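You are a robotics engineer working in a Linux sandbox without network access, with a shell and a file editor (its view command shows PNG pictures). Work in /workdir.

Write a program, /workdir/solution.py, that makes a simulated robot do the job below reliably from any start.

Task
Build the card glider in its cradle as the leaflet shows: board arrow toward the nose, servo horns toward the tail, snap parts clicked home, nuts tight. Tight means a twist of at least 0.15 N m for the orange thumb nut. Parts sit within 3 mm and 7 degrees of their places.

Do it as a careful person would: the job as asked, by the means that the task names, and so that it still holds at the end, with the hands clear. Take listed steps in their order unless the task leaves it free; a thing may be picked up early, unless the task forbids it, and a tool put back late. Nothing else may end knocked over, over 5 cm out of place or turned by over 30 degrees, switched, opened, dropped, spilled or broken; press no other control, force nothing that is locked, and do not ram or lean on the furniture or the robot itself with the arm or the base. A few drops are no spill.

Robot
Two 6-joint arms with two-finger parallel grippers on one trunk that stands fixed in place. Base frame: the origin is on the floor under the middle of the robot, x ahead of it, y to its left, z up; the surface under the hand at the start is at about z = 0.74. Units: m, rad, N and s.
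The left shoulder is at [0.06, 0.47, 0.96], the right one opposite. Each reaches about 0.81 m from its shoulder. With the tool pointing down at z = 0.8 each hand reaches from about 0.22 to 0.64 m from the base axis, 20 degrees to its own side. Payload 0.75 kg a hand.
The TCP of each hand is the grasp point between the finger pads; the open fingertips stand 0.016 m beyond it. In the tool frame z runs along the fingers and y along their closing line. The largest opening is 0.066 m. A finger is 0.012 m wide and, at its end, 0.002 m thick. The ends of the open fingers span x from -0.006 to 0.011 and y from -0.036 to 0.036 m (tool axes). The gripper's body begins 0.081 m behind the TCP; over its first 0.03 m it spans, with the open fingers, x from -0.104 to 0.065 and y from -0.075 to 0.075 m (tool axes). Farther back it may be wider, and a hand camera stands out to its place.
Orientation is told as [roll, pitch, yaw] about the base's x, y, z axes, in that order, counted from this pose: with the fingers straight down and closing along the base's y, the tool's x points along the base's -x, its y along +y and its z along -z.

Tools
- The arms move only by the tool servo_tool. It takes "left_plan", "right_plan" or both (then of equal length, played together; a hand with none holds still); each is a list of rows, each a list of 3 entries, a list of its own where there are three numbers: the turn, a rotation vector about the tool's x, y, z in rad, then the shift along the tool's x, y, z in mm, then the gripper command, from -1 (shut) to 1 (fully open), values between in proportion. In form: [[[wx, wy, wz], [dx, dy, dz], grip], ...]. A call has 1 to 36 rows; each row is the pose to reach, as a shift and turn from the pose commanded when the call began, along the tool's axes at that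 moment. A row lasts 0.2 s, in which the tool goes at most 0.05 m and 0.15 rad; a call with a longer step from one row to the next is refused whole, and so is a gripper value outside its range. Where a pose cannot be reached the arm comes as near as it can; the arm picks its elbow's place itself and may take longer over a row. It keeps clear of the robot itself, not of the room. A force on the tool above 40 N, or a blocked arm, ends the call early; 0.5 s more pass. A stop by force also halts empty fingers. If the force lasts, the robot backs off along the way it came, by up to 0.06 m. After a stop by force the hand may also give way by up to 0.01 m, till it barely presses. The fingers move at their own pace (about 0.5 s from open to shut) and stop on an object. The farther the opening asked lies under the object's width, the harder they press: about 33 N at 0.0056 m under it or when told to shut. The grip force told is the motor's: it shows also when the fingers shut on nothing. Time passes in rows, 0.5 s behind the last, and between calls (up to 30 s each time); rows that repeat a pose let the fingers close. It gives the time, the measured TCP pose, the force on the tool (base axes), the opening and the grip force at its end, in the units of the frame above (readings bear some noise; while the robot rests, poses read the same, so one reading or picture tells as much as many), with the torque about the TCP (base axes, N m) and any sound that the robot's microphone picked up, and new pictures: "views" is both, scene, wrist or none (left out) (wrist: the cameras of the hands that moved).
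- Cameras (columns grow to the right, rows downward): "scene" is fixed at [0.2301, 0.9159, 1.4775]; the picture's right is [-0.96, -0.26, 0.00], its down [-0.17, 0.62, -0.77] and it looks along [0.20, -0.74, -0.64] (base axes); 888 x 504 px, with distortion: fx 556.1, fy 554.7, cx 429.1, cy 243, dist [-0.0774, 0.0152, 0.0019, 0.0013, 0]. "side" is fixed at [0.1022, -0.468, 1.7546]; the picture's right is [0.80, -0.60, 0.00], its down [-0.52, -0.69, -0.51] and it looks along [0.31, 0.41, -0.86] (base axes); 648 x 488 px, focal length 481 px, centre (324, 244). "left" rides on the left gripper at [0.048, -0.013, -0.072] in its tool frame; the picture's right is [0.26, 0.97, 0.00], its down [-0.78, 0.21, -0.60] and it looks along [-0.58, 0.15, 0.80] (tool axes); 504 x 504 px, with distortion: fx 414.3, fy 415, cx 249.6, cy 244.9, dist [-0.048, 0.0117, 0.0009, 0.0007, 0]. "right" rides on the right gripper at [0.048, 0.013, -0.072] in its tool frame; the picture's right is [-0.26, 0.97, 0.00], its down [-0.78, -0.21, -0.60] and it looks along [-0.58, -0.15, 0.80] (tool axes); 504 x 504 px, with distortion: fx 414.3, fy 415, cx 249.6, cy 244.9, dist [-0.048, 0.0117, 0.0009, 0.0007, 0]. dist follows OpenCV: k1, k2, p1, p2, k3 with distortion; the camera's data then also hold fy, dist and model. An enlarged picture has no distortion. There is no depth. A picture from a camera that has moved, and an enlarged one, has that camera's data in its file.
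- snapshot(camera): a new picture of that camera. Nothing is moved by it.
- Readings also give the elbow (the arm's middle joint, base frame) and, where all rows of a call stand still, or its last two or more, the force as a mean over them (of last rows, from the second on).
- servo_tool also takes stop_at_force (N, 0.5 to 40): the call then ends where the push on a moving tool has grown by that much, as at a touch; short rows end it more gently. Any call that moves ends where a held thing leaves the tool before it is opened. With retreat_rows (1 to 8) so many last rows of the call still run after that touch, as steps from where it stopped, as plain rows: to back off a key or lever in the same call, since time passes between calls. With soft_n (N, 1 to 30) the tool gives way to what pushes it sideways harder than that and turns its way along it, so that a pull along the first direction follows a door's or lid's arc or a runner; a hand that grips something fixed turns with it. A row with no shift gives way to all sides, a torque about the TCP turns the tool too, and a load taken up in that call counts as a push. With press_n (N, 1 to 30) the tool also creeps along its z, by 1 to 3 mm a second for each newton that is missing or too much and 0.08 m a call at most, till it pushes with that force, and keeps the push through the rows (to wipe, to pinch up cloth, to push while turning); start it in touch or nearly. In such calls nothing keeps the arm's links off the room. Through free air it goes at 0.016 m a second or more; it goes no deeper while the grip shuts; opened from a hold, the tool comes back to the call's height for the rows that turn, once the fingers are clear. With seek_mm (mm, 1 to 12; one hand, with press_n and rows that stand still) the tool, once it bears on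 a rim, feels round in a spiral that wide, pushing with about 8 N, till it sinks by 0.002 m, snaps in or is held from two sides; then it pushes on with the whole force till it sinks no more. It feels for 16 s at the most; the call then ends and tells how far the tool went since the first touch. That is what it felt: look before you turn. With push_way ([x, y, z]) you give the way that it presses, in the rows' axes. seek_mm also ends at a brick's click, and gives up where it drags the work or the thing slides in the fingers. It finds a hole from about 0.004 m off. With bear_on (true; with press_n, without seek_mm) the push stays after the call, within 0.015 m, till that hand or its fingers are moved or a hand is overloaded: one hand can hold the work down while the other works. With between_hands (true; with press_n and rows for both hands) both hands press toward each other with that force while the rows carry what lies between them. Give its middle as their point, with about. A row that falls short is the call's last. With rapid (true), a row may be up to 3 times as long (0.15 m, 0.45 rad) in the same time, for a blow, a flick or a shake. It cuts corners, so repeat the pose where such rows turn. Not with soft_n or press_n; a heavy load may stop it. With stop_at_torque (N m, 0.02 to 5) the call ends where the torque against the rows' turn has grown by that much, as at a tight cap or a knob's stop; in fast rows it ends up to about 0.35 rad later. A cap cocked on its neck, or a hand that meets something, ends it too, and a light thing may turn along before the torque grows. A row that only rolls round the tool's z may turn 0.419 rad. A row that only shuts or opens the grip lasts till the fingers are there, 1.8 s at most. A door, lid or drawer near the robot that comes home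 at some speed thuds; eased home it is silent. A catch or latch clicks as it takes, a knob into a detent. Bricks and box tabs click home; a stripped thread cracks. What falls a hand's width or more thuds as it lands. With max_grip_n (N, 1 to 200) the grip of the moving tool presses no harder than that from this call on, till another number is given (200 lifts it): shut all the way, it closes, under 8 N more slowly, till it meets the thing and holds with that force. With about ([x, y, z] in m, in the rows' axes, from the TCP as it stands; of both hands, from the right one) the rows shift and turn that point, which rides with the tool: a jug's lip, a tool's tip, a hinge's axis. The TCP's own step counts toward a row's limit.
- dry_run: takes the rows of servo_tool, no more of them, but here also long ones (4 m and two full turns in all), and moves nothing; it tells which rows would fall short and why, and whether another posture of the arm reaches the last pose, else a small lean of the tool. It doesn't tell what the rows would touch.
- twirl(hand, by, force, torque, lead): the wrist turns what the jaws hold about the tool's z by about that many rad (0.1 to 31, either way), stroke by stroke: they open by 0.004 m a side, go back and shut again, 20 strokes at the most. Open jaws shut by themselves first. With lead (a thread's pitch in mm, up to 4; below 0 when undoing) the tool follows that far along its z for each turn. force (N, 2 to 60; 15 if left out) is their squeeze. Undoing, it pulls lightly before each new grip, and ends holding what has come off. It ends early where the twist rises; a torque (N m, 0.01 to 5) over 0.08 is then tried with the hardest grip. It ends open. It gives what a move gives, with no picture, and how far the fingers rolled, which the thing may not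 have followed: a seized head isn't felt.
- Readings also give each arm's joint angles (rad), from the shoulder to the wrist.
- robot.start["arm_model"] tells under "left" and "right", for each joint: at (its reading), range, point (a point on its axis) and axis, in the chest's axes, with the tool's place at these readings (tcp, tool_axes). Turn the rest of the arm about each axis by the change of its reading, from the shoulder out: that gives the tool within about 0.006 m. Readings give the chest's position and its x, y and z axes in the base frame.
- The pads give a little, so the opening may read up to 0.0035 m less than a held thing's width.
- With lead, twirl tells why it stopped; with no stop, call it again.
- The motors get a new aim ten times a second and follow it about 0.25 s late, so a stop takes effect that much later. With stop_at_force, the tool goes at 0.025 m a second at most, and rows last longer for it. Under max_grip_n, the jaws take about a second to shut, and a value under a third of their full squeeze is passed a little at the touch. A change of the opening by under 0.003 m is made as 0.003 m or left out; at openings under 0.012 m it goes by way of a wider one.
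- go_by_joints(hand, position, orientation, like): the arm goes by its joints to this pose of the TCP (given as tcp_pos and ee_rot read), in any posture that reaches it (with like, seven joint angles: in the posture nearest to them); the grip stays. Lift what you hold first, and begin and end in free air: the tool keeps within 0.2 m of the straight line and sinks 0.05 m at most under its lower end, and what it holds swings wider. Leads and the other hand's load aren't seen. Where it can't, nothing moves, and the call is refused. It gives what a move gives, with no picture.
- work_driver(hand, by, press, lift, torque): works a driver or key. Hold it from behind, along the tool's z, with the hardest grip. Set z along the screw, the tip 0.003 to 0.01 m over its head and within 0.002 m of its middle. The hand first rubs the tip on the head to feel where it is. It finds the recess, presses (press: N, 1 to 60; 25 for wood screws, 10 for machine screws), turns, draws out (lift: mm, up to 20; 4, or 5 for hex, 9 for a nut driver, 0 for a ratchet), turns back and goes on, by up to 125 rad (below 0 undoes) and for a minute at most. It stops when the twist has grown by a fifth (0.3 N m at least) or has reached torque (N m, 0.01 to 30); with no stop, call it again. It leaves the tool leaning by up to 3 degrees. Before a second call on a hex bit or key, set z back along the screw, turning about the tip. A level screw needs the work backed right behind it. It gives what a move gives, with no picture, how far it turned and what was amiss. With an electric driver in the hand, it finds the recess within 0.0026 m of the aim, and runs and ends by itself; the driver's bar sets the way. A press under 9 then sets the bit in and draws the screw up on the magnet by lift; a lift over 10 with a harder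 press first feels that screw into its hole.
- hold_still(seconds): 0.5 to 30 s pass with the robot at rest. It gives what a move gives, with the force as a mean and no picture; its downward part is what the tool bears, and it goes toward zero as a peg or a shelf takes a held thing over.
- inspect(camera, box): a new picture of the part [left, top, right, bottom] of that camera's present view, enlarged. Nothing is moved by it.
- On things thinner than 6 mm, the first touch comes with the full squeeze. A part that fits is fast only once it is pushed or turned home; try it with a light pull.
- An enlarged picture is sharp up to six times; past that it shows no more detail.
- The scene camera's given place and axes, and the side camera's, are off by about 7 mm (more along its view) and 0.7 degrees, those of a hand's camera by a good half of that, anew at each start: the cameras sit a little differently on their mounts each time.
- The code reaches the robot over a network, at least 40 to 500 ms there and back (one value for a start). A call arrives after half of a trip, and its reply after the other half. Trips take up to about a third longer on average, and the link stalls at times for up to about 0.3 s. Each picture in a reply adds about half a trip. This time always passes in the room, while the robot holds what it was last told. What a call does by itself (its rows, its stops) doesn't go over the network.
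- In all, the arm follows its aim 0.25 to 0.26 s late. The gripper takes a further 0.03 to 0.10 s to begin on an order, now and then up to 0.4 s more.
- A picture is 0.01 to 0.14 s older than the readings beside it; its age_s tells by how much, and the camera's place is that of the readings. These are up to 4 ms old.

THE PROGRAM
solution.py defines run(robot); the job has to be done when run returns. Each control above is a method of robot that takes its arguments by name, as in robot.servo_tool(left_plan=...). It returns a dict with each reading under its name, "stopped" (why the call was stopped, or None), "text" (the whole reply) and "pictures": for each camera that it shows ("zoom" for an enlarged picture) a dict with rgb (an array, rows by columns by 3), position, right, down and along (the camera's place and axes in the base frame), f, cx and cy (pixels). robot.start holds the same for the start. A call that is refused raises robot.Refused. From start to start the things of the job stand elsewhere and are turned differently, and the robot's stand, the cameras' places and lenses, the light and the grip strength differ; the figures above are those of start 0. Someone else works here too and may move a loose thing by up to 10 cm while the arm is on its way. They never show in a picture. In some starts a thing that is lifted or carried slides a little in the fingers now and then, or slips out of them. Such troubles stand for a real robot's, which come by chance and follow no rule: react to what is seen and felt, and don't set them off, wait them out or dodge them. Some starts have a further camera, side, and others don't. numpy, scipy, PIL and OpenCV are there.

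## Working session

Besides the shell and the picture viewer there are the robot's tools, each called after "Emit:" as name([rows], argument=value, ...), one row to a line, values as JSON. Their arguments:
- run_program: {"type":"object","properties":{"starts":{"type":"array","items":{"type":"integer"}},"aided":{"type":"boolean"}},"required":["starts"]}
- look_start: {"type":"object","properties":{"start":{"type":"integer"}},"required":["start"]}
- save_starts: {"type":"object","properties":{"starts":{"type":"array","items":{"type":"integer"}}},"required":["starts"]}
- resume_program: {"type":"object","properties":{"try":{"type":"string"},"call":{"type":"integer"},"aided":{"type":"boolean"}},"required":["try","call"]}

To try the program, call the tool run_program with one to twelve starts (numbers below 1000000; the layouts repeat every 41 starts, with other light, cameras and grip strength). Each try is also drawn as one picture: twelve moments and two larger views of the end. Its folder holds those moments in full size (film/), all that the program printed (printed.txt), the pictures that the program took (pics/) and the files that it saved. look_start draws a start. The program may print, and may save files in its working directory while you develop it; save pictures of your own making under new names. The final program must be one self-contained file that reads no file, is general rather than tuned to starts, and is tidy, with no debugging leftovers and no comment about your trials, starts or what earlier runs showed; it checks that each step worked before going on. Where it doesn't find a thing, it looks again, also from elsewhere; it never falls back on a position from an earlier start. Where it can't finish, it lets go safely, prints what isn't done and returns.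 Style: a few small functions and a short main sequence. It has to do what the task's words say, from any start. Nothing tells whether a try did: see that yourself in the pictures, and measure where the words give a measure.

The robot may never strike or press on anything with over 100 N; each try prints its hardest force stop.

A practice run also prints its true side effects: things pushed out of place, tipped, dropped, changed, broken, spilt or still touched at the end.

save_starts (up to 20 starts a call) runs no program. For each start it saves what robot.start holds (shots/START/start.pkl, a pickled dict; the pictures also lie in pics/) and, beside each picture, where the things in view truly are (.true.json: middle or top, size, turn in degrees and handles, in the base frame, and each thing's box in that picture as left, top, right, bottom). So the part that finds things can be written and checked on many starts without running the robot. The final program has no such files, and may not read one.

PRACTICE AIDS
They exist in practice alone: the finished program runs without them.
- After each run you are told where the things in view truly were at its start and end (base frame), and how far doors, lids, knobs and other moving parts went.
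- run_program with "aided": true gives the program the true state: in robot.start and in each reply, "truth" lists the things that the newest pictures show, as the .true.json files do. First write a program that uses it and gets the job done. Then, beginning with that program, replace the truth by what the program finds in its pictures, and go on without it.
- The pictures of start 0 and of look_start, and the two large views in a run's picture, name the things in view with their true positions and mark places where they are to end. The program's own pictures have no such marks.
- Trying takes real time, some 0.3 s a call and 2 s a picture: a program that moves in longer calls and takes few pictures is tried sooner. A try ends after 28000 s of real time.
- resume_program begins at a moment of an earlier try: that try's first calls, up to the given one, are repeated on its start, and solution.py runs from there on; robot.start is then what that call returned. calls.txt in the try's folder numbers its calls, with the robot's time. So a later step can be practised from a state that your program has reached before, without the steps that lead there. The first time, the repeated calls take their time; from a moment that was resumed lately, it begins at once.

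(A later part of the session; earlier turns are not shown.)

```bash
cd /workdir; wc -l src/*; cat tmp/plan_all.txt | tail -50; ps aux | grep python | head
```

```text
   70 src/01_math.py
  178 src/02_shape.py
   99 src/03_kit.py
  187 src/04_see.py
  239 src/05_arm.py
  196 src/06_bench.py
   99 src/07_move.py
  197 src/08_plan.py
  249 src/09_work.py
   91 src/10_nut.py
  104 src/11_main.py
 1709 total
  26 hatch  0.2s [595. 483.] col 73 | l w12 c0.0 k0 l8 | l w12 c0.3 k0 l8
  26 nose  0.1s [ 427. -328.] col 100 | r w56 c0.3 k0 l15 | r w56 c0.5 k0 l15
start 27 missing []
  27 board  2.1s [620. 143.] col 40 | l w40 c0.6 k0 l23 | l w40 c0.4 k0 l23 | l w40 c0.0 k0 l8 | l w40 c0.2 k0 l8
  27 receiver  8.6s [575.   9.] col 2 | r w20 c11.1 k27 l46 | r w20 c1.7 k0 l45 | l w34 c0.0 k0 l8 | l w34 c0.1 k0 l8
  27 battery  0.7s [ 438. -241.] col 45 | r w30 c0.4 k0 l23 | r w30 c3.6 k0 l23
  27 boom  0.1s [484. 472.] col 29 | l w28 c0.0 k0 l0 | l w28 c0.2 k0 l0
  27 servo  0.7s [302.  88.] col 8 | l w13 c0.2 k0 l15 | l w13 c0.9 k0 l15
  27 servo  0.7s [352. 199.] col 33 | l w13 c0.0 k0 l0 | l w13 c0.1 k0 l0
  27 servo  0.5s [350.  84.] col 5 | l w13 c0.0 k0 l0 | l w13 c0.0 k0 l0
  27 servo  0.2s [579. 234.] col 54 | l w13 c0.6 k0 l8 | l w13 c0.1 k0 l8
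  27 tailplane  0.2s [374. 378.] col 11 | l w22 c0.0 k0 l8 | l w22 c0.2 k0 l8
  27 fin  6.5s [281. 395.] col 40 | l w44 c1.6 k0 l44 | l w44 c1.7 k0 l45 | l w18 c0.2 k0 l8 | l w18 c0.0 k0 l0
  27 left wing  1.4s [ 558. -277.] col 36 | r w28 c0.1 k0 l8 | r w28 c0.3 k0 l8 | l w60 c1.7 k0 l30 | l w60 c2.0 k0 l30
  27 right wing  0.3s [ 350. -113.] col 28 | r w60 c1.1 k0 l30 | r w60 c2.3 k0 l30
  27 nut  0.7s [ 527. -391.] col 100 | r w24 c1.1 k0 l37 | r w24 c2.7 k0 l37
  27 nut  0.1s [ 302. -348.] col 100 | r w24 c0.2 k0 l15 | r w24 c0.5 k0 l15
  27 hatch  0.1s [584. 399.] col 4 | l w12 c0.0 k0 l8 | l w12 c0.3 k0 l8
  27 nose  2.4s [ 723. -327.] col 100 | r w56 c1.0 k0 l30 | r w56 c0.7 k0 l30 | r w56 c0.2 k0 l15 | r w56 c0.5 k0 l15
start 28 missing []
  28 board  0.1s [610. 369.] col 28 | l w40 c0.0 k0 l8 | l w40 c0.2 k0 l8
  28 receiver  0.1s [271.  29.] col 28 | l w34 c0.0 k0 l0 | l w34 c0.0 k0 l0
  28 battery  2.2s [ 412. -104.] col 40 | l w30 c4.3 k13 l32 | l w30 c2.0 k0 l30
  28 boom  3.1s [420. 486.] col 30 | l w32 c1.1 k0 l37 | l w32 c1.7 k0 l45 | l w28 c0.2 k0 l8 | l w28 c0.2 k0 l0
  28 servo  0.4s [247. 222.] col 60 | l w13 c0.1 k0 l0 | l w13 c0.3 k0 l0
  28 servo  0.3s [297. 342.] col 20 | l w13 c0.2 k0 l8 | l w13 c0.2 k0 l8
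  28 servo  0.3s [246. 357.] col 34 | l w13 c0.3 k0 l15 | l w13 c0.4 k0 l15
  28 servo  0.1s [233. 549.] col 26 | l w13 c0.4 k0 l15 | l w13 c0.4 k0 l15
  28 tailplane  0.1s [314. 465.] col 32 | l w22 c0.1 k0 l8 | l w22 c0.2 k0 l8
  28 fin  4.4s [224. 447.] col 18 | l w14 c0.8 k0 l24 | l w14 c0.6 k0 l24 | l w44 c1.6 k0 l45 | l w44 c1.7 k0 l45 | l w18 c0.2 k0 l8 | l w18 c0.0 k0 l0
  28 left wing  1.1s [546. -38.] col 14 | r w28 c2.6 k0 l37 | r w28 c1.1 k0 l37 | r w28 c0.7 k0 l30 | r w28 c0.9 k0 l30 | l w60 c2.4 k0 l23 | l w60 c1.0 k0 l23
  28 right wing  0.1s [ 300. -115.] col 40 | l w60 c2.9 k0 l38 | l w60 c2.3 k0 l38
  28 nut  0.4s [ 410. -206.] col 100 | r w24 c1.1 k0 l37 | r w24 c2.9 k0 l37
  28 nut  0.1s [ 504. -136.] col 100 | r w24 c0.4 k0 l23 | r w24 c0.8 k0 l23
  28 hatch  0.1s [596. 505.] col 61 | l w12 c0.0 k0 l0 | l w12 c0.1 k0 l0
  28 nose  0.1s [ 647. -194.] col 33 | r w56 c1.1 k0 l30 | r w56 c1.5 k0 l30
start 29 missing []
  29 board  2.0s [608. 109.] col 11 | l w48 c0.9 k0 l23 | l w48 c0.4 k0 l23 | l w40 c0.0 k0 l8 | l w40 c0.2 k0 l8
  29 receiver  0.2s [327. 269.] col 43 | l w34 c0.0 k0 l8 | l w34 c0.1 k0 l8
  29 battery  0.6s [ 690. -244.] col 33 | r w30 c3.7 k12 l30 | r w30 c3.0 k0 l30
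  29 boom  2.3s [525. 543.] col 52 | l w32 c4.3 k18 l26 | l w32 c2.9 k0 l60 | l w28 c0.2 k0 l8 | l w28 c0.2 k0 l0
  29 servo  0.6s [548. 267.] col 20 | l w13 c0.2 k0 l15 | l w13 c0.9 k0 l15
  29 servo  0.7s [555. 326.] col 22 | l w13 c0.0 k0 l0 | l w13 c0.1 k0 l0
  29 servo  0.6s [277. 336.] col 43 | l w13 c0.0 k0 l8 | l w13 c0.1 k0 l8
  29 servo  0.3s [489. 341.] col 7 | l w13 c0.2 k0 l0 | l w13 c0.1 k0 l0
  29 tailplane  0.5s [403. 416.] col 16 | l w22 c0.0 k0 l8 | l w22 c0.9 k0 l8
  29 fin  5.0s [304. 482.] col 88 | l w44 c1.6 k0 l44 | l w44 c1.7 k0 l45 | l w18 c0.2 k0 l8 | l w18 c0.0 k0 l0
  29 left wing  5.8s [ 559. -146.] col 23 | r w60 c2.6 k0 l30 | r w60 c0.7 k0 l30 | l w60 c0.4 k0 l0 | l w60 c0.0 k0 l0 | l w60 c0.8 k0 l23 | l w60 c2.1 k0 l23
  29 right wing  0.2s [ 316. -176.] col 42 | r w60 c1.1 k0 l30 | r w60 c2.5 k0 l30
  29 nut  32.5s [ 311. -320.] col 100 | r w24 c1.1 k0 l37 | r w24 c2.7 k0 l37
agent     6998  0.0  0.0   4320  2620 ?        S    14:28   0:00 grep python
```

```bash
cd /workdir; cat src/01* src/02*
```

```text
"""Builds the card glider: finds the kit with the hand cameras, then fits its parts in the leaflet's order."""
import itertools
from functools import cached_property, lru_cache

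import cv2
import numpy as np
from numpy.linalg import inv, norm
from scipy.spatial import ConvexHull
from scipy.spatial.transform import Rotation

# ---------------------------------------------------------------- poses (mm, rad)

DEG = np.pi / 180
TABLE_Z, FAR = 740.0, 1e5


class Trouble(Exception):
    """A step did not work out."""


def turn(vector):
    return cv2.Rodrigues(np.array(vector, float))[0]


def pose(place=(0, 0, 0), axes=np.eye(3)):
    matrix = np.eye(4)
    matrix[:3, :3], matrix[:3, 3] = axes, place
    return matrix


def shift(x=0.0, y=0.0, z=0.0):
    return pose((x, y, z))


def spin(x=0.0, y=0.0, z=0.0):
    return pose(axes=turn((x, y, z)))


def nudge(six):
    """The pose for a shift (first three numbers) and a rotation vector (last three)."""
    return pose(six[:3], turn(six[3:]))


def gap(start, end):
    """The six numbers with which start @ nudge(...) gives end."""
    step = inv(start) @ end
    return np.r_[step[:3, 3], Rotation.from_matrix(step[:3, :3]).as_rotvec()]


def carry(matrix, points):
    return np.asarray(points, float) @ matrix[:3, :3].T + matrix[:3, 3]


def apart(start, end, point):
    """How a point that rides along shifts from one pose to another, and the turn, in the room's axes."""
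    return np.r_[carry(end, point) - carry(start, point), Rotation.from_matrix(end[:3, :3] @ start[:3, :3].T).as_rotvec()]


def unit(vectors):
    return vectors / np.maximum(norm(vectors, axis=-1, keepdims=True), 1e-9)


def doubt(mm, degrees, frame=np.eye(4)):
    """Covariance of a nudge whose spread is given along and about the axes of `frame`."""
    root = np.kron(np.eye(2), frame[:3, :3])
    root[:3, 3:] = np.cross(frame[:3, 3], frame[:3, :3].T).T
    root = root * np.r_[np.ones(3) * mm, np.ones(3) * np.array(degrees) * DEG]
    return root @ root.T


# ---------------------------------------------------------------- shapes made of coloured convex solids

# Each colour as seen against the table: log brightness, log red/green, log blue/green, then their spreads.
TINTS = {
    'table': (-0.1, 0.0, 0.0, 0.4, 0.05, 0.035),
    'white': (0.45, 0.28, 0.16, 0.35, 0.06, 0.045),
    'paper': (0.4, 0.3, 0.11, 0.45, 0.06, 0.06),
    'wood': (0.2, 0.44, -0.15, 0.35, 0.06, 0.07),
    'card': (0.15, 0.46, -0.09, 0.25, 0.07, 0.05),
    'orange': (-0.05, 0.86, -0.46, 0.4, 0.16, 0.25),
    'red': (-0.3, 1.25, 0.1, 0.55, 0.3, 0.12),
    'blue': (-0.45, -0.25, 0.7, 0.4, 0.27, 0.17),
    'black': (-1.15, 0.27, 0.1, 0.4, 0.11, 0.11),
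    'pcb': (0.15, 0.01, -0.06, 0.25, 0.07, 0.05),
    'grey': (-0.4, 0.16, 0.06, 0.38, 0.06, 0.05),
    'glass': (-0.05, 0.18, 0.13, 0.3, 0.06, 0.04),
    'hole': (-0.5, 0.3, 0.0, 0.7, 0.45, 0.35),
    'silver': (0.0, 0.26, 0.14, 0.6, 0.06, 0.05)}
COLOUR = {name: number for number, name in enumerate(TINTS)}
TINT, TINT_SPREAD = np.hsplit(np.array(list(TINTS.values())), 2)
LOG_RGB = TINT @ np.array([[3, 3, 3], [2, -1, -1], [-1, -1, 2]]) / 3


def box(x, y, z):
    return np.array(list(itertools.product(x, y, z)), float)


def both(half, middle=0.0):
    return middle - half, middle + half


def slab(outline, z):
    return np.array([(x, y, level) for x, y in outline for level in z], float)


def round_solid(x, y, *rings, sides=12):
    """A solid of revolution about an upright axis, from (radius, height) rings."""
    angles = np.arange(sides) * 2 * np.pi / sides
    return np.array([(x + r * np.cos(a), y + r * np.sin(a), z) for r, z in rings for a in angles])


def spot(x, y, radius, z):
    return round_solid(x, y, (radius, z - 0.01), (radius, z + 0.01))


def peg(x, y, radius, foot, top):
    return round_solid(x, y, (radius, foot), (radius, top - radius), (radius / 2, top))


def bevelled(x, y, z, foot, top):
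    """A box with its lower and upper edges cut back."""
    ends = [box((x[0] + cut, x[1] - cut), (y[0] + cut, y[1] - cut), (level,)) for cut, level in zip((foot, top), z)]
    return np.vstack([box(x, y, (z[0] + foot, z[1] - top)), *ends])


def walls(x, y, inner_x, inner_y, z):
    return [box((x[0], inner_x[0]), y, z), box((inner_x[1], x[1]), y, z),
            box(inner_x, (y[0], inner_y[0]), z), box(inner_x, (inner_y[1], y[1]), z)]


def mirrored(*solids):
    return [solid * (1, side, 1) for solid in solids for side in (1, -1)]


class Shape:
    """Coloured convex solids, with the planes that bound them and the edges between these."""

    def __init__(self, **solids_by_colour):
        self.by_colour = solids_by_colour
        self.solids = [solid for group in solids_by_colour.values() for solid in group]
        colours = [COLOUR[name] for name, group in solids_by_colour.items() for _ in group]
        self.corners = np.vstack(self.solids)
        planes, edges, first, offset = [], [], [], 0
        for solid in self.solids:
            hull = ConvexHull(solid)
            face = np.argmax(hull.equations[:, :3] @ hull.equations[:, :3].T > 0.99999, axis=1)
            kept, face = np.unique(face, return_inverse=True)
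            first.append(len(planes))
            for i, j in zip(*np.nonzero(face[hull.neighbors] > face[:, None])):
                ends = np.delete(hull.simplices[i], j) + offset
                edges.append([*ends, face[i] + first[-1], face[hull.neighbors[i, j]] + first[-1]])
            planes += list(hull.equations[kept])
            offset += len(solid)
        self.planes, self.edges = np.array(planes), np.array(edges)
        self.first, self.last = np.array(first), np.array(first[1:] + [len(planes)])
        self.colours = np.repeat(colours, self.last - self.first)
        self.centres = np.array([solid.mean(0) for solid in self.solids])
        self.radii = np.array([norm(solid - solid.mean(0), axis=1).max() for solid in self.solids])
        self.middle = (self.corners.min(0) + self.corners.max(0)) / 2
        self.half = self.corners.max(0) - self.middle
        self.radius = norm(self.corners - self.middle, axis=1).max()

    def hit(self, eye, rays):
        """For unit rays from eye: the distance to the shape (inf for a miss) and the plane met."""
        distance, plane = np.full(len(rays), np.inf), np.zeros(len(rays), int)
        height, toward = self.planes[:, :3] @ eye + self.planes[:, 3], self.centres - eye
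        aimed = (toward @ rays.T) ** 2 > ((toward ** 2).sum(1) - self.radii ** 2)[:, None]
        for solid in np.flatnonzero(aimed.any(1)):
            start, end, near = self.first[solid], self.last[solid], np.flatnonzero(aimed[solid])
            slope = self.planes[start:end, :3] @ rays[near].T + 1e-12
            reach = -height[start:end, None] / slope
            entry = np.where(slope < 0, reach, -np.inf)
            inside, leave = entry.max(0), np.where(slope > 0, reach, np.inf).min(0)
            met = (inside < leave) & (inside > 0) & (inside < distance[near])
            distance[near[met]], plane[near[met]] = inside[met], start + entry[:, met].argmax(0)
        return distance, plane

    def clearance(self, points):
        """About how far each point lies outside the shape."""
        result = (abs(points - self.middle) - self.half).max(1)
        near = np.flatnonzero(result < 40)
        if len(near):
            heights = self.planes[:, :3] @ points[near].T + self.planes[:, 3:]
            nearest = np.min([heights[start:end].max(0) for start, end in zip(self.first, self.last)], axis=0)
            result[near] = np.maximum(result[near], nearest)
        return result

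    def skin(self, spacing):
        """Points about evenly spread over the surfaces of the solids."""
        points = []
        for triangle in np.vstack([solid[ConvexHull(solid).simplices] for solid in self.solids]):
            n = int(np.ptp(triangle, axis=0).max() / spacing) + 1
            points.append(np.array([(i, j, n - i - j) for i in range(n + 1) for j in range(n + 1 - i)]) @ triangle / n)
        points = np.vstack([self.corners, *points])
        return points[np.unique(np.floor(points / spacing), axis=0, return_index=True)[1]]

    @cached_property
    def points(self):
        return np.vstack([self.corners, self.skin(8)])

    @cached_property
    def outline(self):
        return self.skin(20)

    @cached_property
    def balance(self):
        """The centre of mass, if all is equally dense."""
        faces = [solid[ConvexHull(solid).simplices] - solid.mean(0) for solid in self.solids]
        middles = np.vstack([centre + face.sum(1) / 4 for centre, face in zip(self.centres, faces)])
        return np.average(middles, axis=0, weights=abs(np.linalg.det(np.vstack(faces))))

    def poise(self, where):
        """How high the centre of mass is above the lowest corner."""
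        return carry(where, self.balance)[2] - carry(where, self.corners)[:, 2].min()

    def edge_samples(self, eye, spacing):
        """Edge numbers and fractions along them, for the creases and outlines that face the eye."""
        facing = self.planes[:, :3] @ eye + self.planes[:, 3] > 0
        a, b = self.edges[:, 2], self.edges[:, 3]
        sharp = (self.planes[a, :3] * self.planes[b, :3]).sum(1) < 0.75
        length = norm(self.corners[self.edges[:, 0]] - self.corners[self.edges[:, 1]], axis=1)
        shown = (facing[a] != facing[b]) | (sharp & facing[a])
        counts = np.where(shown & (length > 0.5), np.ceil(length / spacing), 0).astype(int)
        edge = np.repeat(np.arange(len(counts)), counts)
        return edge, (np.arange(len(edge)) - np.repeat(np.cumsum(counts) - counts, counts) + 0.5) / counts[edge]


def trace(things, eye, rays):
    """Distance, colour number and surface normal of what each ray meets among (shape, pose) pairs."""
    distance, colour = np.full(len(rays), FAR), np.zeros(len(rays), int)
    normal = np.tile((0.0, 0.0, 1.0), (len(rays), 1))
    for shape, where in things:
        reach, plane = shape.hit(carry(inv(where), eye), rays @ where[:3, :3])
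        met = reach < distance
        distance[met], colour[met] = reach[met], shape.colours[plane[met]]
        normal[met] = shape.planes[plane[met], :3] @ where[:3, :3].T
    return distance, colour, normal


def clearance(things, points):
    """About how far each point lies from the nearest of these things, up to 100 mm."""
    result, middle, radius = np.full(len(points), 100.0), (points.min(0) + points.max(0)) / 2, norm(np.ptp(points, axis=0))
    for shape, where in things:
        if norm(carry(where, shape.middle) - middle) < shape.radius + radius / 2 + 60:
            result = np.minimum(result, shape.clearance((points - where[:3, 3]) @ where[:3, :3]))
    return result
```

```bash
cd /workdir; cat src/03* src/04*
```

```text
# ---------------------------------------------------------------- the kit (x to the nose, z up, origin underneath)


def card_panel(root, tip):
    """A swept card and its black leading edge, from (trailing x, leading x, y) at root and tip."""
    (back_a, front_a, a), (back_b, front_b, b) = root, tip
    border = [(front_a - 9, a), (front_b - 9, b)]
    return slab([(back_a, a), (back_b, b), *border], (0, 3)), slab([(front_a, a), (front_b, b), *border], (0, 3))


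def wing(side):
    card, edge = (solid * (1, side, 1) for solid in card_panel((-51, 43, 14), (-41, 1, 124)))
    return Shape(white=[box(both(30), both(14), (0, 10))], hole=[spot(x, 0, 3.7, 10) for x in (15, -18)],
                 card=[card], black=[edge])


def nose_section(x, half, foot, top, cut):
    return np.vstack([box((x,), both(half), (foot + 2, top - cut)), box((x,), both(half - cut), (top,)),
                      box((x,), both(half - 2), (foot,))])


def hatch_rim(ends):
    """One side of the clear lid, cut back so that the lip shows through it."""
    return np.vstack([slab(ends, (5, 7)), slab(ends - 3.4 * np.sign(ends), (5,))])


TAIL_CARD, TAIL_EDGE = card_panel((-32, 24, 11), (-32, -6, 75))
SHAPES = {
    'board': Shape(
        pcb=[box(both(20), both(29), (0, 1.6))], hole=[spot(0, y, 3.2, 1.6) for y in (23, -23)],
        black=[box(x, both(24), (1.6, 10.5)) for x in ((15, 20), (-20, -15))] + [box((-12, -1), (5, 16), (1.6, 3))],
        white=[box((-11, 1), (-8, -2), (1.6, 1.62)), slab([(1, -13), (1, 3), (13, -5)], (1.6, 1.62))]),
    'receiver': Shape(red=[bevelled(both(10), both(17), (0, 20), 1.5, 0.8)]),
    'battery': Shape(blue=[bevelled(both(15), both(30), (0, 22), 1.5, 1.5)]),
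    'boom': Shape(white=[
        *[box(x, both(14), (0, 22)) for x in ((-84.5, -24.9), (3.9, 19.1), (47.9, 62.2), (76.8, 84.5))],
        *mirrored(box((-24.9, 47.9), (6.9, 14), (0, 22)), box((62.2, 76.8), (7.3, 14), (0, 22))),
        box((-24.9, 47.9), both(14), (0, 3)), *[peg(x, 0, 3, 22, 44) for x in (-72.5, -46.5)]]),
    'servo': Shape(
        grey=[bevelled(both(14), both(6.5), (0, 27), 1, 0), box(both(19), both(6.5), (19, 21)),
              round_solid(-7.5, 0, (6.2, 27), (6.2, 31))],
        white=[round_solid(-7.5, 0, (3.6, 31), (3.6, 35)), box((-21, -7.5), both(2.5), (33, 34.5))],
        silver=[box(both(10), both(6.51), (5.5, 15.5))]),
    'tailplane': Shape(white=[box(both(22), both(11), (0, 10))], hole=[spot(x, 0, 3.5, 10) for x in (13, -13)],
                       card=mirrored(TAIL_CARD), black=mirrored(TAIL_EDGE)),
    'fin': Shape(orange=[box(both(22), both(9), (0, 14))], hole=[spot(x, 0, 3.8, 0) for x in (13, -13)],
                 card=[np.vstack([box((-22, 22), both(1.5), (14,)), box((-26, -6), both(1.5), (72,))])]),
    'left wing': wing(1),
    'right wing': wing(-1),
    'nut': Shape(orange=[round_solid(0, 0, (12, 6), (12, 18), sides=20), round_solid(0, 0, (7, 0), (7, 6))],
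                 hole=[spot(0, 0, 3.3, 18)]),
    'hatch': Shape(
        glass=[*mirrored(hatch_rim([(85, 42), (-85, 42)])), *[hatch_rim([(x, 42), (x, -42)]) for x in (85, -85)],
               box(both(78.6), both(35.6), (0, 0.05))],
        grey=[*mirrored(box(both(70), (35.6, 38.6), (0, 5))),
              *[box(both(1.5, x), both(30), (0, 5)) for x in (80.1, -80.1)]],
        black=[bevelled(both(22), both(6), (7, 23), 0, 0.8)]),
    'nose': Shape(orange=[np.vstack([nose_section(-29.5, 28, 0, 24, 4), nose_section(-4.5, 28, 0, 24, 4),
                                     nose_section(15.5, 19, 0.2, 19, 4), nose_section(29.5, 7, 2, 12, 3.5)])])}
CRADLE = Shape(
    white=[*walls(both(85), both(42), both(82), both(39), (22, 53)), box(both(85), both(42), (22, 24.5)),
           *walls(both(18.4, 48), both(33.4), both(15.6, 48), both(30.6), (24.5, 31)),
           *walls(both(13.4, -54), both(20.4), both(10.6, -54), both(17.6), (24.5, 31)),
           *[box(both(14.5, x), both(14), (22, 29)) for x in (99.5, -99.5)],
           *[box(both(7, x), both(7), (29, 43.3)) for x in (101, -101)],
           *mirrored(box((-20, 12), (19.1, 26.9), (24.5, 33)), peg(-4, 23, 2.35, 33, 40.3),
                     box((-12, 48), (42, 72), (32.6, 43)), peg(0, 58, 3, 43, 57.3),
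                     *walls((-64, -26), (42, 68), both(14.35, -45), both(6.85, 57), (29.5, 51.2)),
                     box((-64, -26), (42, 68), (29.5, 32)))],
    silver=mirrored(round_solid(33, 58, (3, 43), (3, 63.8), (2, 65.3))),
    black=[solid * (end, 1, 1) for end in (1, -1)
           for solid in mirrored(box((85.3, 93), (31, 42), (8, 26.5)), box((68, 84), (42, 51), (8, 26.5)))],
    wood=[box((-262, 118), both(54), (0, 8)), box((-5, 35), both(150), (0, 8)), box((-83, 105), both(27), (8, 22)),
          box((-246, -207), both(12), (8, 29)), *mirrored(box((-5, 35), (132.3, 148), (8, 42.8)))])
LEAFLET = Shape(paper=[np.vstack([box((0, 3), both(210), (4,)), box((152, 155), both(210), (268,))]),
                       box((0, 190), both(210), (0, 4))])
PLATFORM = Shape(black=[box((-200, 176), both(590), (780, 838)),
                        *mirrored(round_solid(60, 470, (85, 838), (85, 1000)))])
HAND_BODY = Shape(black=[box((-25, 32), both(76), (-112, -81)), box((-106, -20), both(32), (-160, -98)),
                         box((38, 68), both(26), (-92, -60)), box(both(45), both(45), (-245, -112))])
FINGER_SECTIONS = [(-1.4, 8.6, 0, 1.8, 16), (-14.7, 16.3, 3.7, 18.4, -22.1), (-22.3, 22.5, 5.8, 24.6, -44),
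                   (-25, 27, 6, 24, -52), (-19, 19, 7, 24, -81)]
TIP = shift(3.6, 0, 16)
WIDEST = 66.0


def finger(opening, sections=FINGER_SECTIONS):
    rings = [box((x0, x1), (opening / 2 + inner, opening / 2 + outer), (z,)) for x0, x1, inner, outer, z in sections]
    return list(map(np.vstack, zip(rings, rings[1:])))


@lru_cache(None)
def hand_points(opening):
    """Points on the hand, and the room that each should keep."""
    end, rest = Shape(black=finger(opening)[:1]), Shape(black=finger(opening)[1:])
    points = np.vstack([*mirrored(end.corners, end.skin(3.5), rest.skin(9)), HAND_BODY.corners, HAND_BODY.skin(20)])
    return points, 0.8 + 0.07 * (TIP[2, 3] - points[:, 2])


# ---------------------------------------------------------------- fitting shapes to pictures


def pixel_grid(low, high, step):
    return np.stack(np.meshgrid(*(np.arange(a, b + 1, step) for a, b in zip(low, high))), -1)


class Picture:
    """A hand camera's picture; `where` is the camera's pose and `hand` are the fingers before it."""

    def __init__(self, data, arm):
        self.smooth = cv2.GaussianBlur(np.asarray(data['rgb'], np.float32), (0, 0), 0.7)
        self.size = np.array(self.smooth.shape[1::-1])
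        self.focal = np.array([data['f'], data.get('fy', data['f'])])
        self.centre = np.array([data['cx'], data['cy']])
        self.dist = np.array(data.get('dist', np.zeros(5)), float)
        self.arm, self.joints, self.fingers = arm, arm.joints, Shape(black=mirrored(*finger(arm.opening)))
        self.locate()

    def locate(self):
        self.tool, self.where = self.arm.tool_at(self.joints), self.arm.camera_at(self.joints)
        self.eye, self.hand = self.where[:3, 3], [(self.fingers, self.tool)]

    def bend(self, flat):
        k1, k2, p1, p2, _ = self.dist
        square = np.minimum(flat ** 2 @ (1, 1), 2.5)[..., None]
        return flat * (1 + k1 * square + k2 * square ** 2 + 2 * (flat @ (p2, p1))[..., None]) + square * (p2, p1)

    def pixels(self, points):
        local = carry(inv(self.where), points)
        return self.bend(local[..., :2] / np.maximum(local[..., 2:], 1)) * self.focal + self.centre

    def rays(self, pixels):
        flat = seen = (np.asarray(pixels, float) - self.centre) / self.focal
        for _ in range(3):
            flat = flat + seen - self.bend(flat)
        return unit(np.insert(flat, 2, 1, axis=-1)) @ self.where[:3, :3].T

    def on_level(self, pixels, z):
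        rays = self.rays(pixels)
        return self.eye + rays * (z - self.eye[2]) / np.minimum(rays[..., 2:], -0.01)

    def shows(self, pixels):
        return ((pixels > 3) & (pixels < self.size - 4)).all(-1)

    def expected(self, things):
        """For each pixel, the distance and the colour number of the nearest of these things."""
        grid = pixel_grid((2, 2), self.size - 1, 4)
        return [cv2.resize(np.float32(values).reshape(grid.shape[:2]), tuple(self.size), interpolation=cv2.INTER_NEAREST)
                for values in trace(things, self.eye, self.rays(grid.reshape(-1, 2)))[:2]]

    def depths(self, things):
        """How far the view is free of these things in and close to each pixel."""
        return np.pad(cv2.erode(self.expected(things)[0], np.ones((7, 7)))[1:-1, 1:-1], 1)

    @cached_property
    def likeness(self):
        """For each colour, how surely each pixel has it rather than the table's or a better fitting one."""
        red, green, blue = np.moveaxis(np.log(self.smooth + 6), 2, 0)
        light, warm, cool = (red + green + blue) / 3, red - green, blue - green
        tint = np.dstack([light, warm, cool])
        table = (warm + cool < -0.25) & (warm < -0.08) & (cool < 0.03) & (light > 3.7)
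        if table.mean() > 0.2 or self.arm.table_tint is None:
            self.arm.table_tint = np.median(tint[table], axis=0)
        tint -= self.arm.table_tint
        density = np.array([np.exp(-0.5 * (tint - middle) ** 2 @ spread ** -2) / spread.prod()
                            for middle, spread in zip(np.float32(TINT), np.float32(TINT_SPREAD))])
        rival = np.array([density[1:].max(0) / 4] + [density[0] + density.max(0) / 8] * (len(TINT) - 1))
        return density / (density + rival + 0.5)


def match(picture, shape, where, reach, depths):
    """Slides the shape over the picture by up to `reach` mm: how well its colours agree at best, and where."""
    middle = carry(where, shape.middle)
    distance = norm(middle - picture.eye)
    scale = picture.focal[0] / distance
    step = max(1, int(scale * shape.radius / 18))
    most = min(int(reach * scale / step), 20) * step
    outline = np.clip(picture.pixels(carry(where, shape.corners)), -150, picture.size + 150).astype(int)
    low, high = outline.min(0) - 3 * step, outline.max(0) + 3 * step
    grid, field = pixel_grid(low, high, step), pixel_grid(low - most, high + most, step).astype(np.float32)
    colour = trace([(shape, where)], picture.eye, picture.rays(grid.reshape(-1, 2)))[1].reshape(grid.shape[:2])
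    near = (cv2.dilate(np.uint8(colour > 0), np.ones((5, 5))) > 0) & (colour != COLOUR['hole'])
    if not near.any():
        return 0.0, where
    free, agreement, weights, shown = cv2.remap(depths, field, None, cv2.INTER_NEAREST), 0, 0, 0
    for tint in np.unique(colour[near]):
        members, seen = np.float32(near & (colour == tint)), np.float32(free > distance if tint else free >= FAR)
        agreed = cv2.remap(picture.likeness[tint], field, None, cv2.INTER_NEAREST) * seen
        agreed, counted = (cv2.matchTemplate(values, members, cv2.TM_CCORR) for values in (agreed, seen))
        weight = np.sqrt(members.sum())
        agreement += weight * np.log((np.maximum(agreed, 0) + 0.3) / (counted + 1) * (counted + 9) / (counted + 9))
        weights, shown = weights + weight, shown + counted
    score = np.exp(agreement / weights) * np.minimum(shown / near.sum() / 0.6, 1)
    lag = np.array(np.unravel_index(score.argmax(), score.shape))[::-1] * step - most
    return float(score.max()), pose(picture.on_level(picture.pixels(middle) + lag, middle[2]) - middle) @ where


class Edges:
    """The visible edge points of a shape in a picture, and the edges that the picture has across each of them."""

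    def __init__(self, picture, shape, where, others, span):
        self.picture, self.span, eye = picture, span, picture.eye
        scale = norm(carry(where, shape.middle) - eye) / picture.focal[0]
        edge, fraction = shape.edge_samples(carry(inv(where), eye), min(5 * scale, shape.radius / 12))
        start, end = shape.corners[shape.edges[edge, 0]], shape.corners[shape.edges[edge, 1]]
        local = start + fraction[:, None] * (end - start)
        inside = picture.shows(picture.pixels(carry(where, local)))
        local, along = local[inside], (end - start)[inside] @ where[:3, :3].T
        points = carry(where, local)
        across = unit(np.cross(points - eye, along))
        (far_a, colour_a, normal_a), (far_b, colour_b, normal_b) = (
            trace([(shape, where), *others], eye, unit(points + side * across - eye)) for side in (0.04, -0.04))
        differ = (colour_a != colour_b) | (abs(far_a - far_b) > 2) | ((normal_a * normal_b).sum(1) < 0.9)
        keep = differ & (np.minimum(far_a, far_b) > norm(points - eye, axis=1) - 0.6)
        self.local, self.at = local[keep], picture.pixels(points[keep])
        self.across = unit(picture.pixels(points[keep] + 0.1 * across[keep]) - self.at)
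        self.contrast = LOG_RGB[colour_a[keep]] - LOG_RGB[colour_b[keep]]
        self.slopes = np.stack([self.offsets(where @ nudge(step)) for step in np.eye(6) * 1e-4], 1) * 1e4

    def offsets(self, where):
        return ((self.picture.pixels(carry(where, self.local)) - self.at) * self.across).sum(1)

    def response(self):
        line = self.at[:, None] + np.arange(-self.span - 1, self.span + 2)[None, :, None] * self.across[:, None]
        along = self.across[:, None, ::-1] * (1, -1)
        profile = sum(cv2.remap(self.picture.smooth, (line + side * along).astype(np.float32), None,
                                cv2.INTER_LINEAR, borderMode=cv2.BORDER_REPLICATE) for side in (-1.5, 0, 1.5)) / 3
        change = profile[:, 2:] - profile[:, :-2]
        level = np.sqrt(profile[:, self.span + 1].mean(-1, keepdims=True) + 30)
        expected = (change * unit(self.contrast)[:, None]).sum(-1)
        distinct = norm(self.contrast, axis=1, keepdims=True) > 1.0
        return np.where(distinct, np.maximum(expected, 0), norm(change, axis=-1)) / level

    def peaks(self):
        """Offsets and weights (0 to 1) of the strongest edges across each point."""
        response = self.response()
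        left, middle, right = response[:, :-2], response[:, 1:-1], response[:, 2:]
        weight = np.where((middle > left) & (middle >= right), middle ** 2 / (middle ** 2 + 1.0), 0)
        fine = 0.5 * (left - right) / np.minimum(left - 2 * middle + right, -1e-6)
        offset = np.arange(1 - self.span, self.span, dtype=np.float32) + np.clip(fine, -0.5, 0.5)
        best = np.argsort(-weight, axis=1)[:, :6]
        return (np.take_along_axis(np.float32(values), best, 1) for values in (offset, weight))


def best_nudge(edges, middle, spread):
    """The nudge that lays most edge points on found edges, with its score and information matrix."""
    (offset, weight), slopes, span, stiffness = edges.peaks(), edges.slopes, edges.span, inv(spread)
    guesses = np.zeros((1, 6))
    if span > 6:
        drawn = np.random.default_rng(0).normal(size=(1500, 6)) @ np.linalg.cholesky(spread).T + middle
        lags = np.arange(-span, span + 1)
        table = (weight[..., None] * np.exp(-0.5 * ((offset[..., None] - lags) / (span / 7)) ** 2)).max(1)
        index = np.clip(np.rint(drawn @ slopes.T).astype(int) + span, 0, 2 * span)
        guesses = np.vstack([guesses, drawn[np.argsort(-table[np.arange(len(table)), index].sum(1))[:24]]])
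    for width in np.geomspace(max(span / 6, 1.0), 0.7, 7):
        pull = weight * np.exp(np.float32(-0.5 / width ** 2) * (offset - np.float32(guesses @ slopes.T)[..., None]) ** 2)
        aim, pull = offset[np.arange(len(offset)), pull.argmax(2)], pull.max(2)
        weighted = slopes.T * pull[:, None] / (1.5 * width) ** 2
        information = weighted @ slopes
        guesses = np.linalg.solve(information + stiffness,
                                  weighted @ aim[..., None] + (stiffness @ middle)[:, None])[..., 0]
    away = guesses - middle
    best = np.argmax(pull.sum(1) - ((away @ stiffness) * away).sum(1))
    return guesses[best], pull[best].mean(), information[best]


class Fit:
    """The pose of a shape, near a guess, that agrees best with the edges in a picture."""

    def __init__(self, picture, shape, guess, spread, others, spans=(14, 7, 4)):
        self.where = guess
        for span in spans:
            edges = Edges(picture, shape, self.where, others, span)
            self.count = len(edges.at)
            if self.count < 15:
                self.score = 0.0
                return
            step, self.score, information = best_nudge(edges, gap(self.where, guess), spread)
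            self.where = self.where @ nudge(step)
        self.spread = inv(information + inv(doubt(50, 30)))


def best_fit(fits):
    return max(fits, key=lambda fit: fit.score)
```

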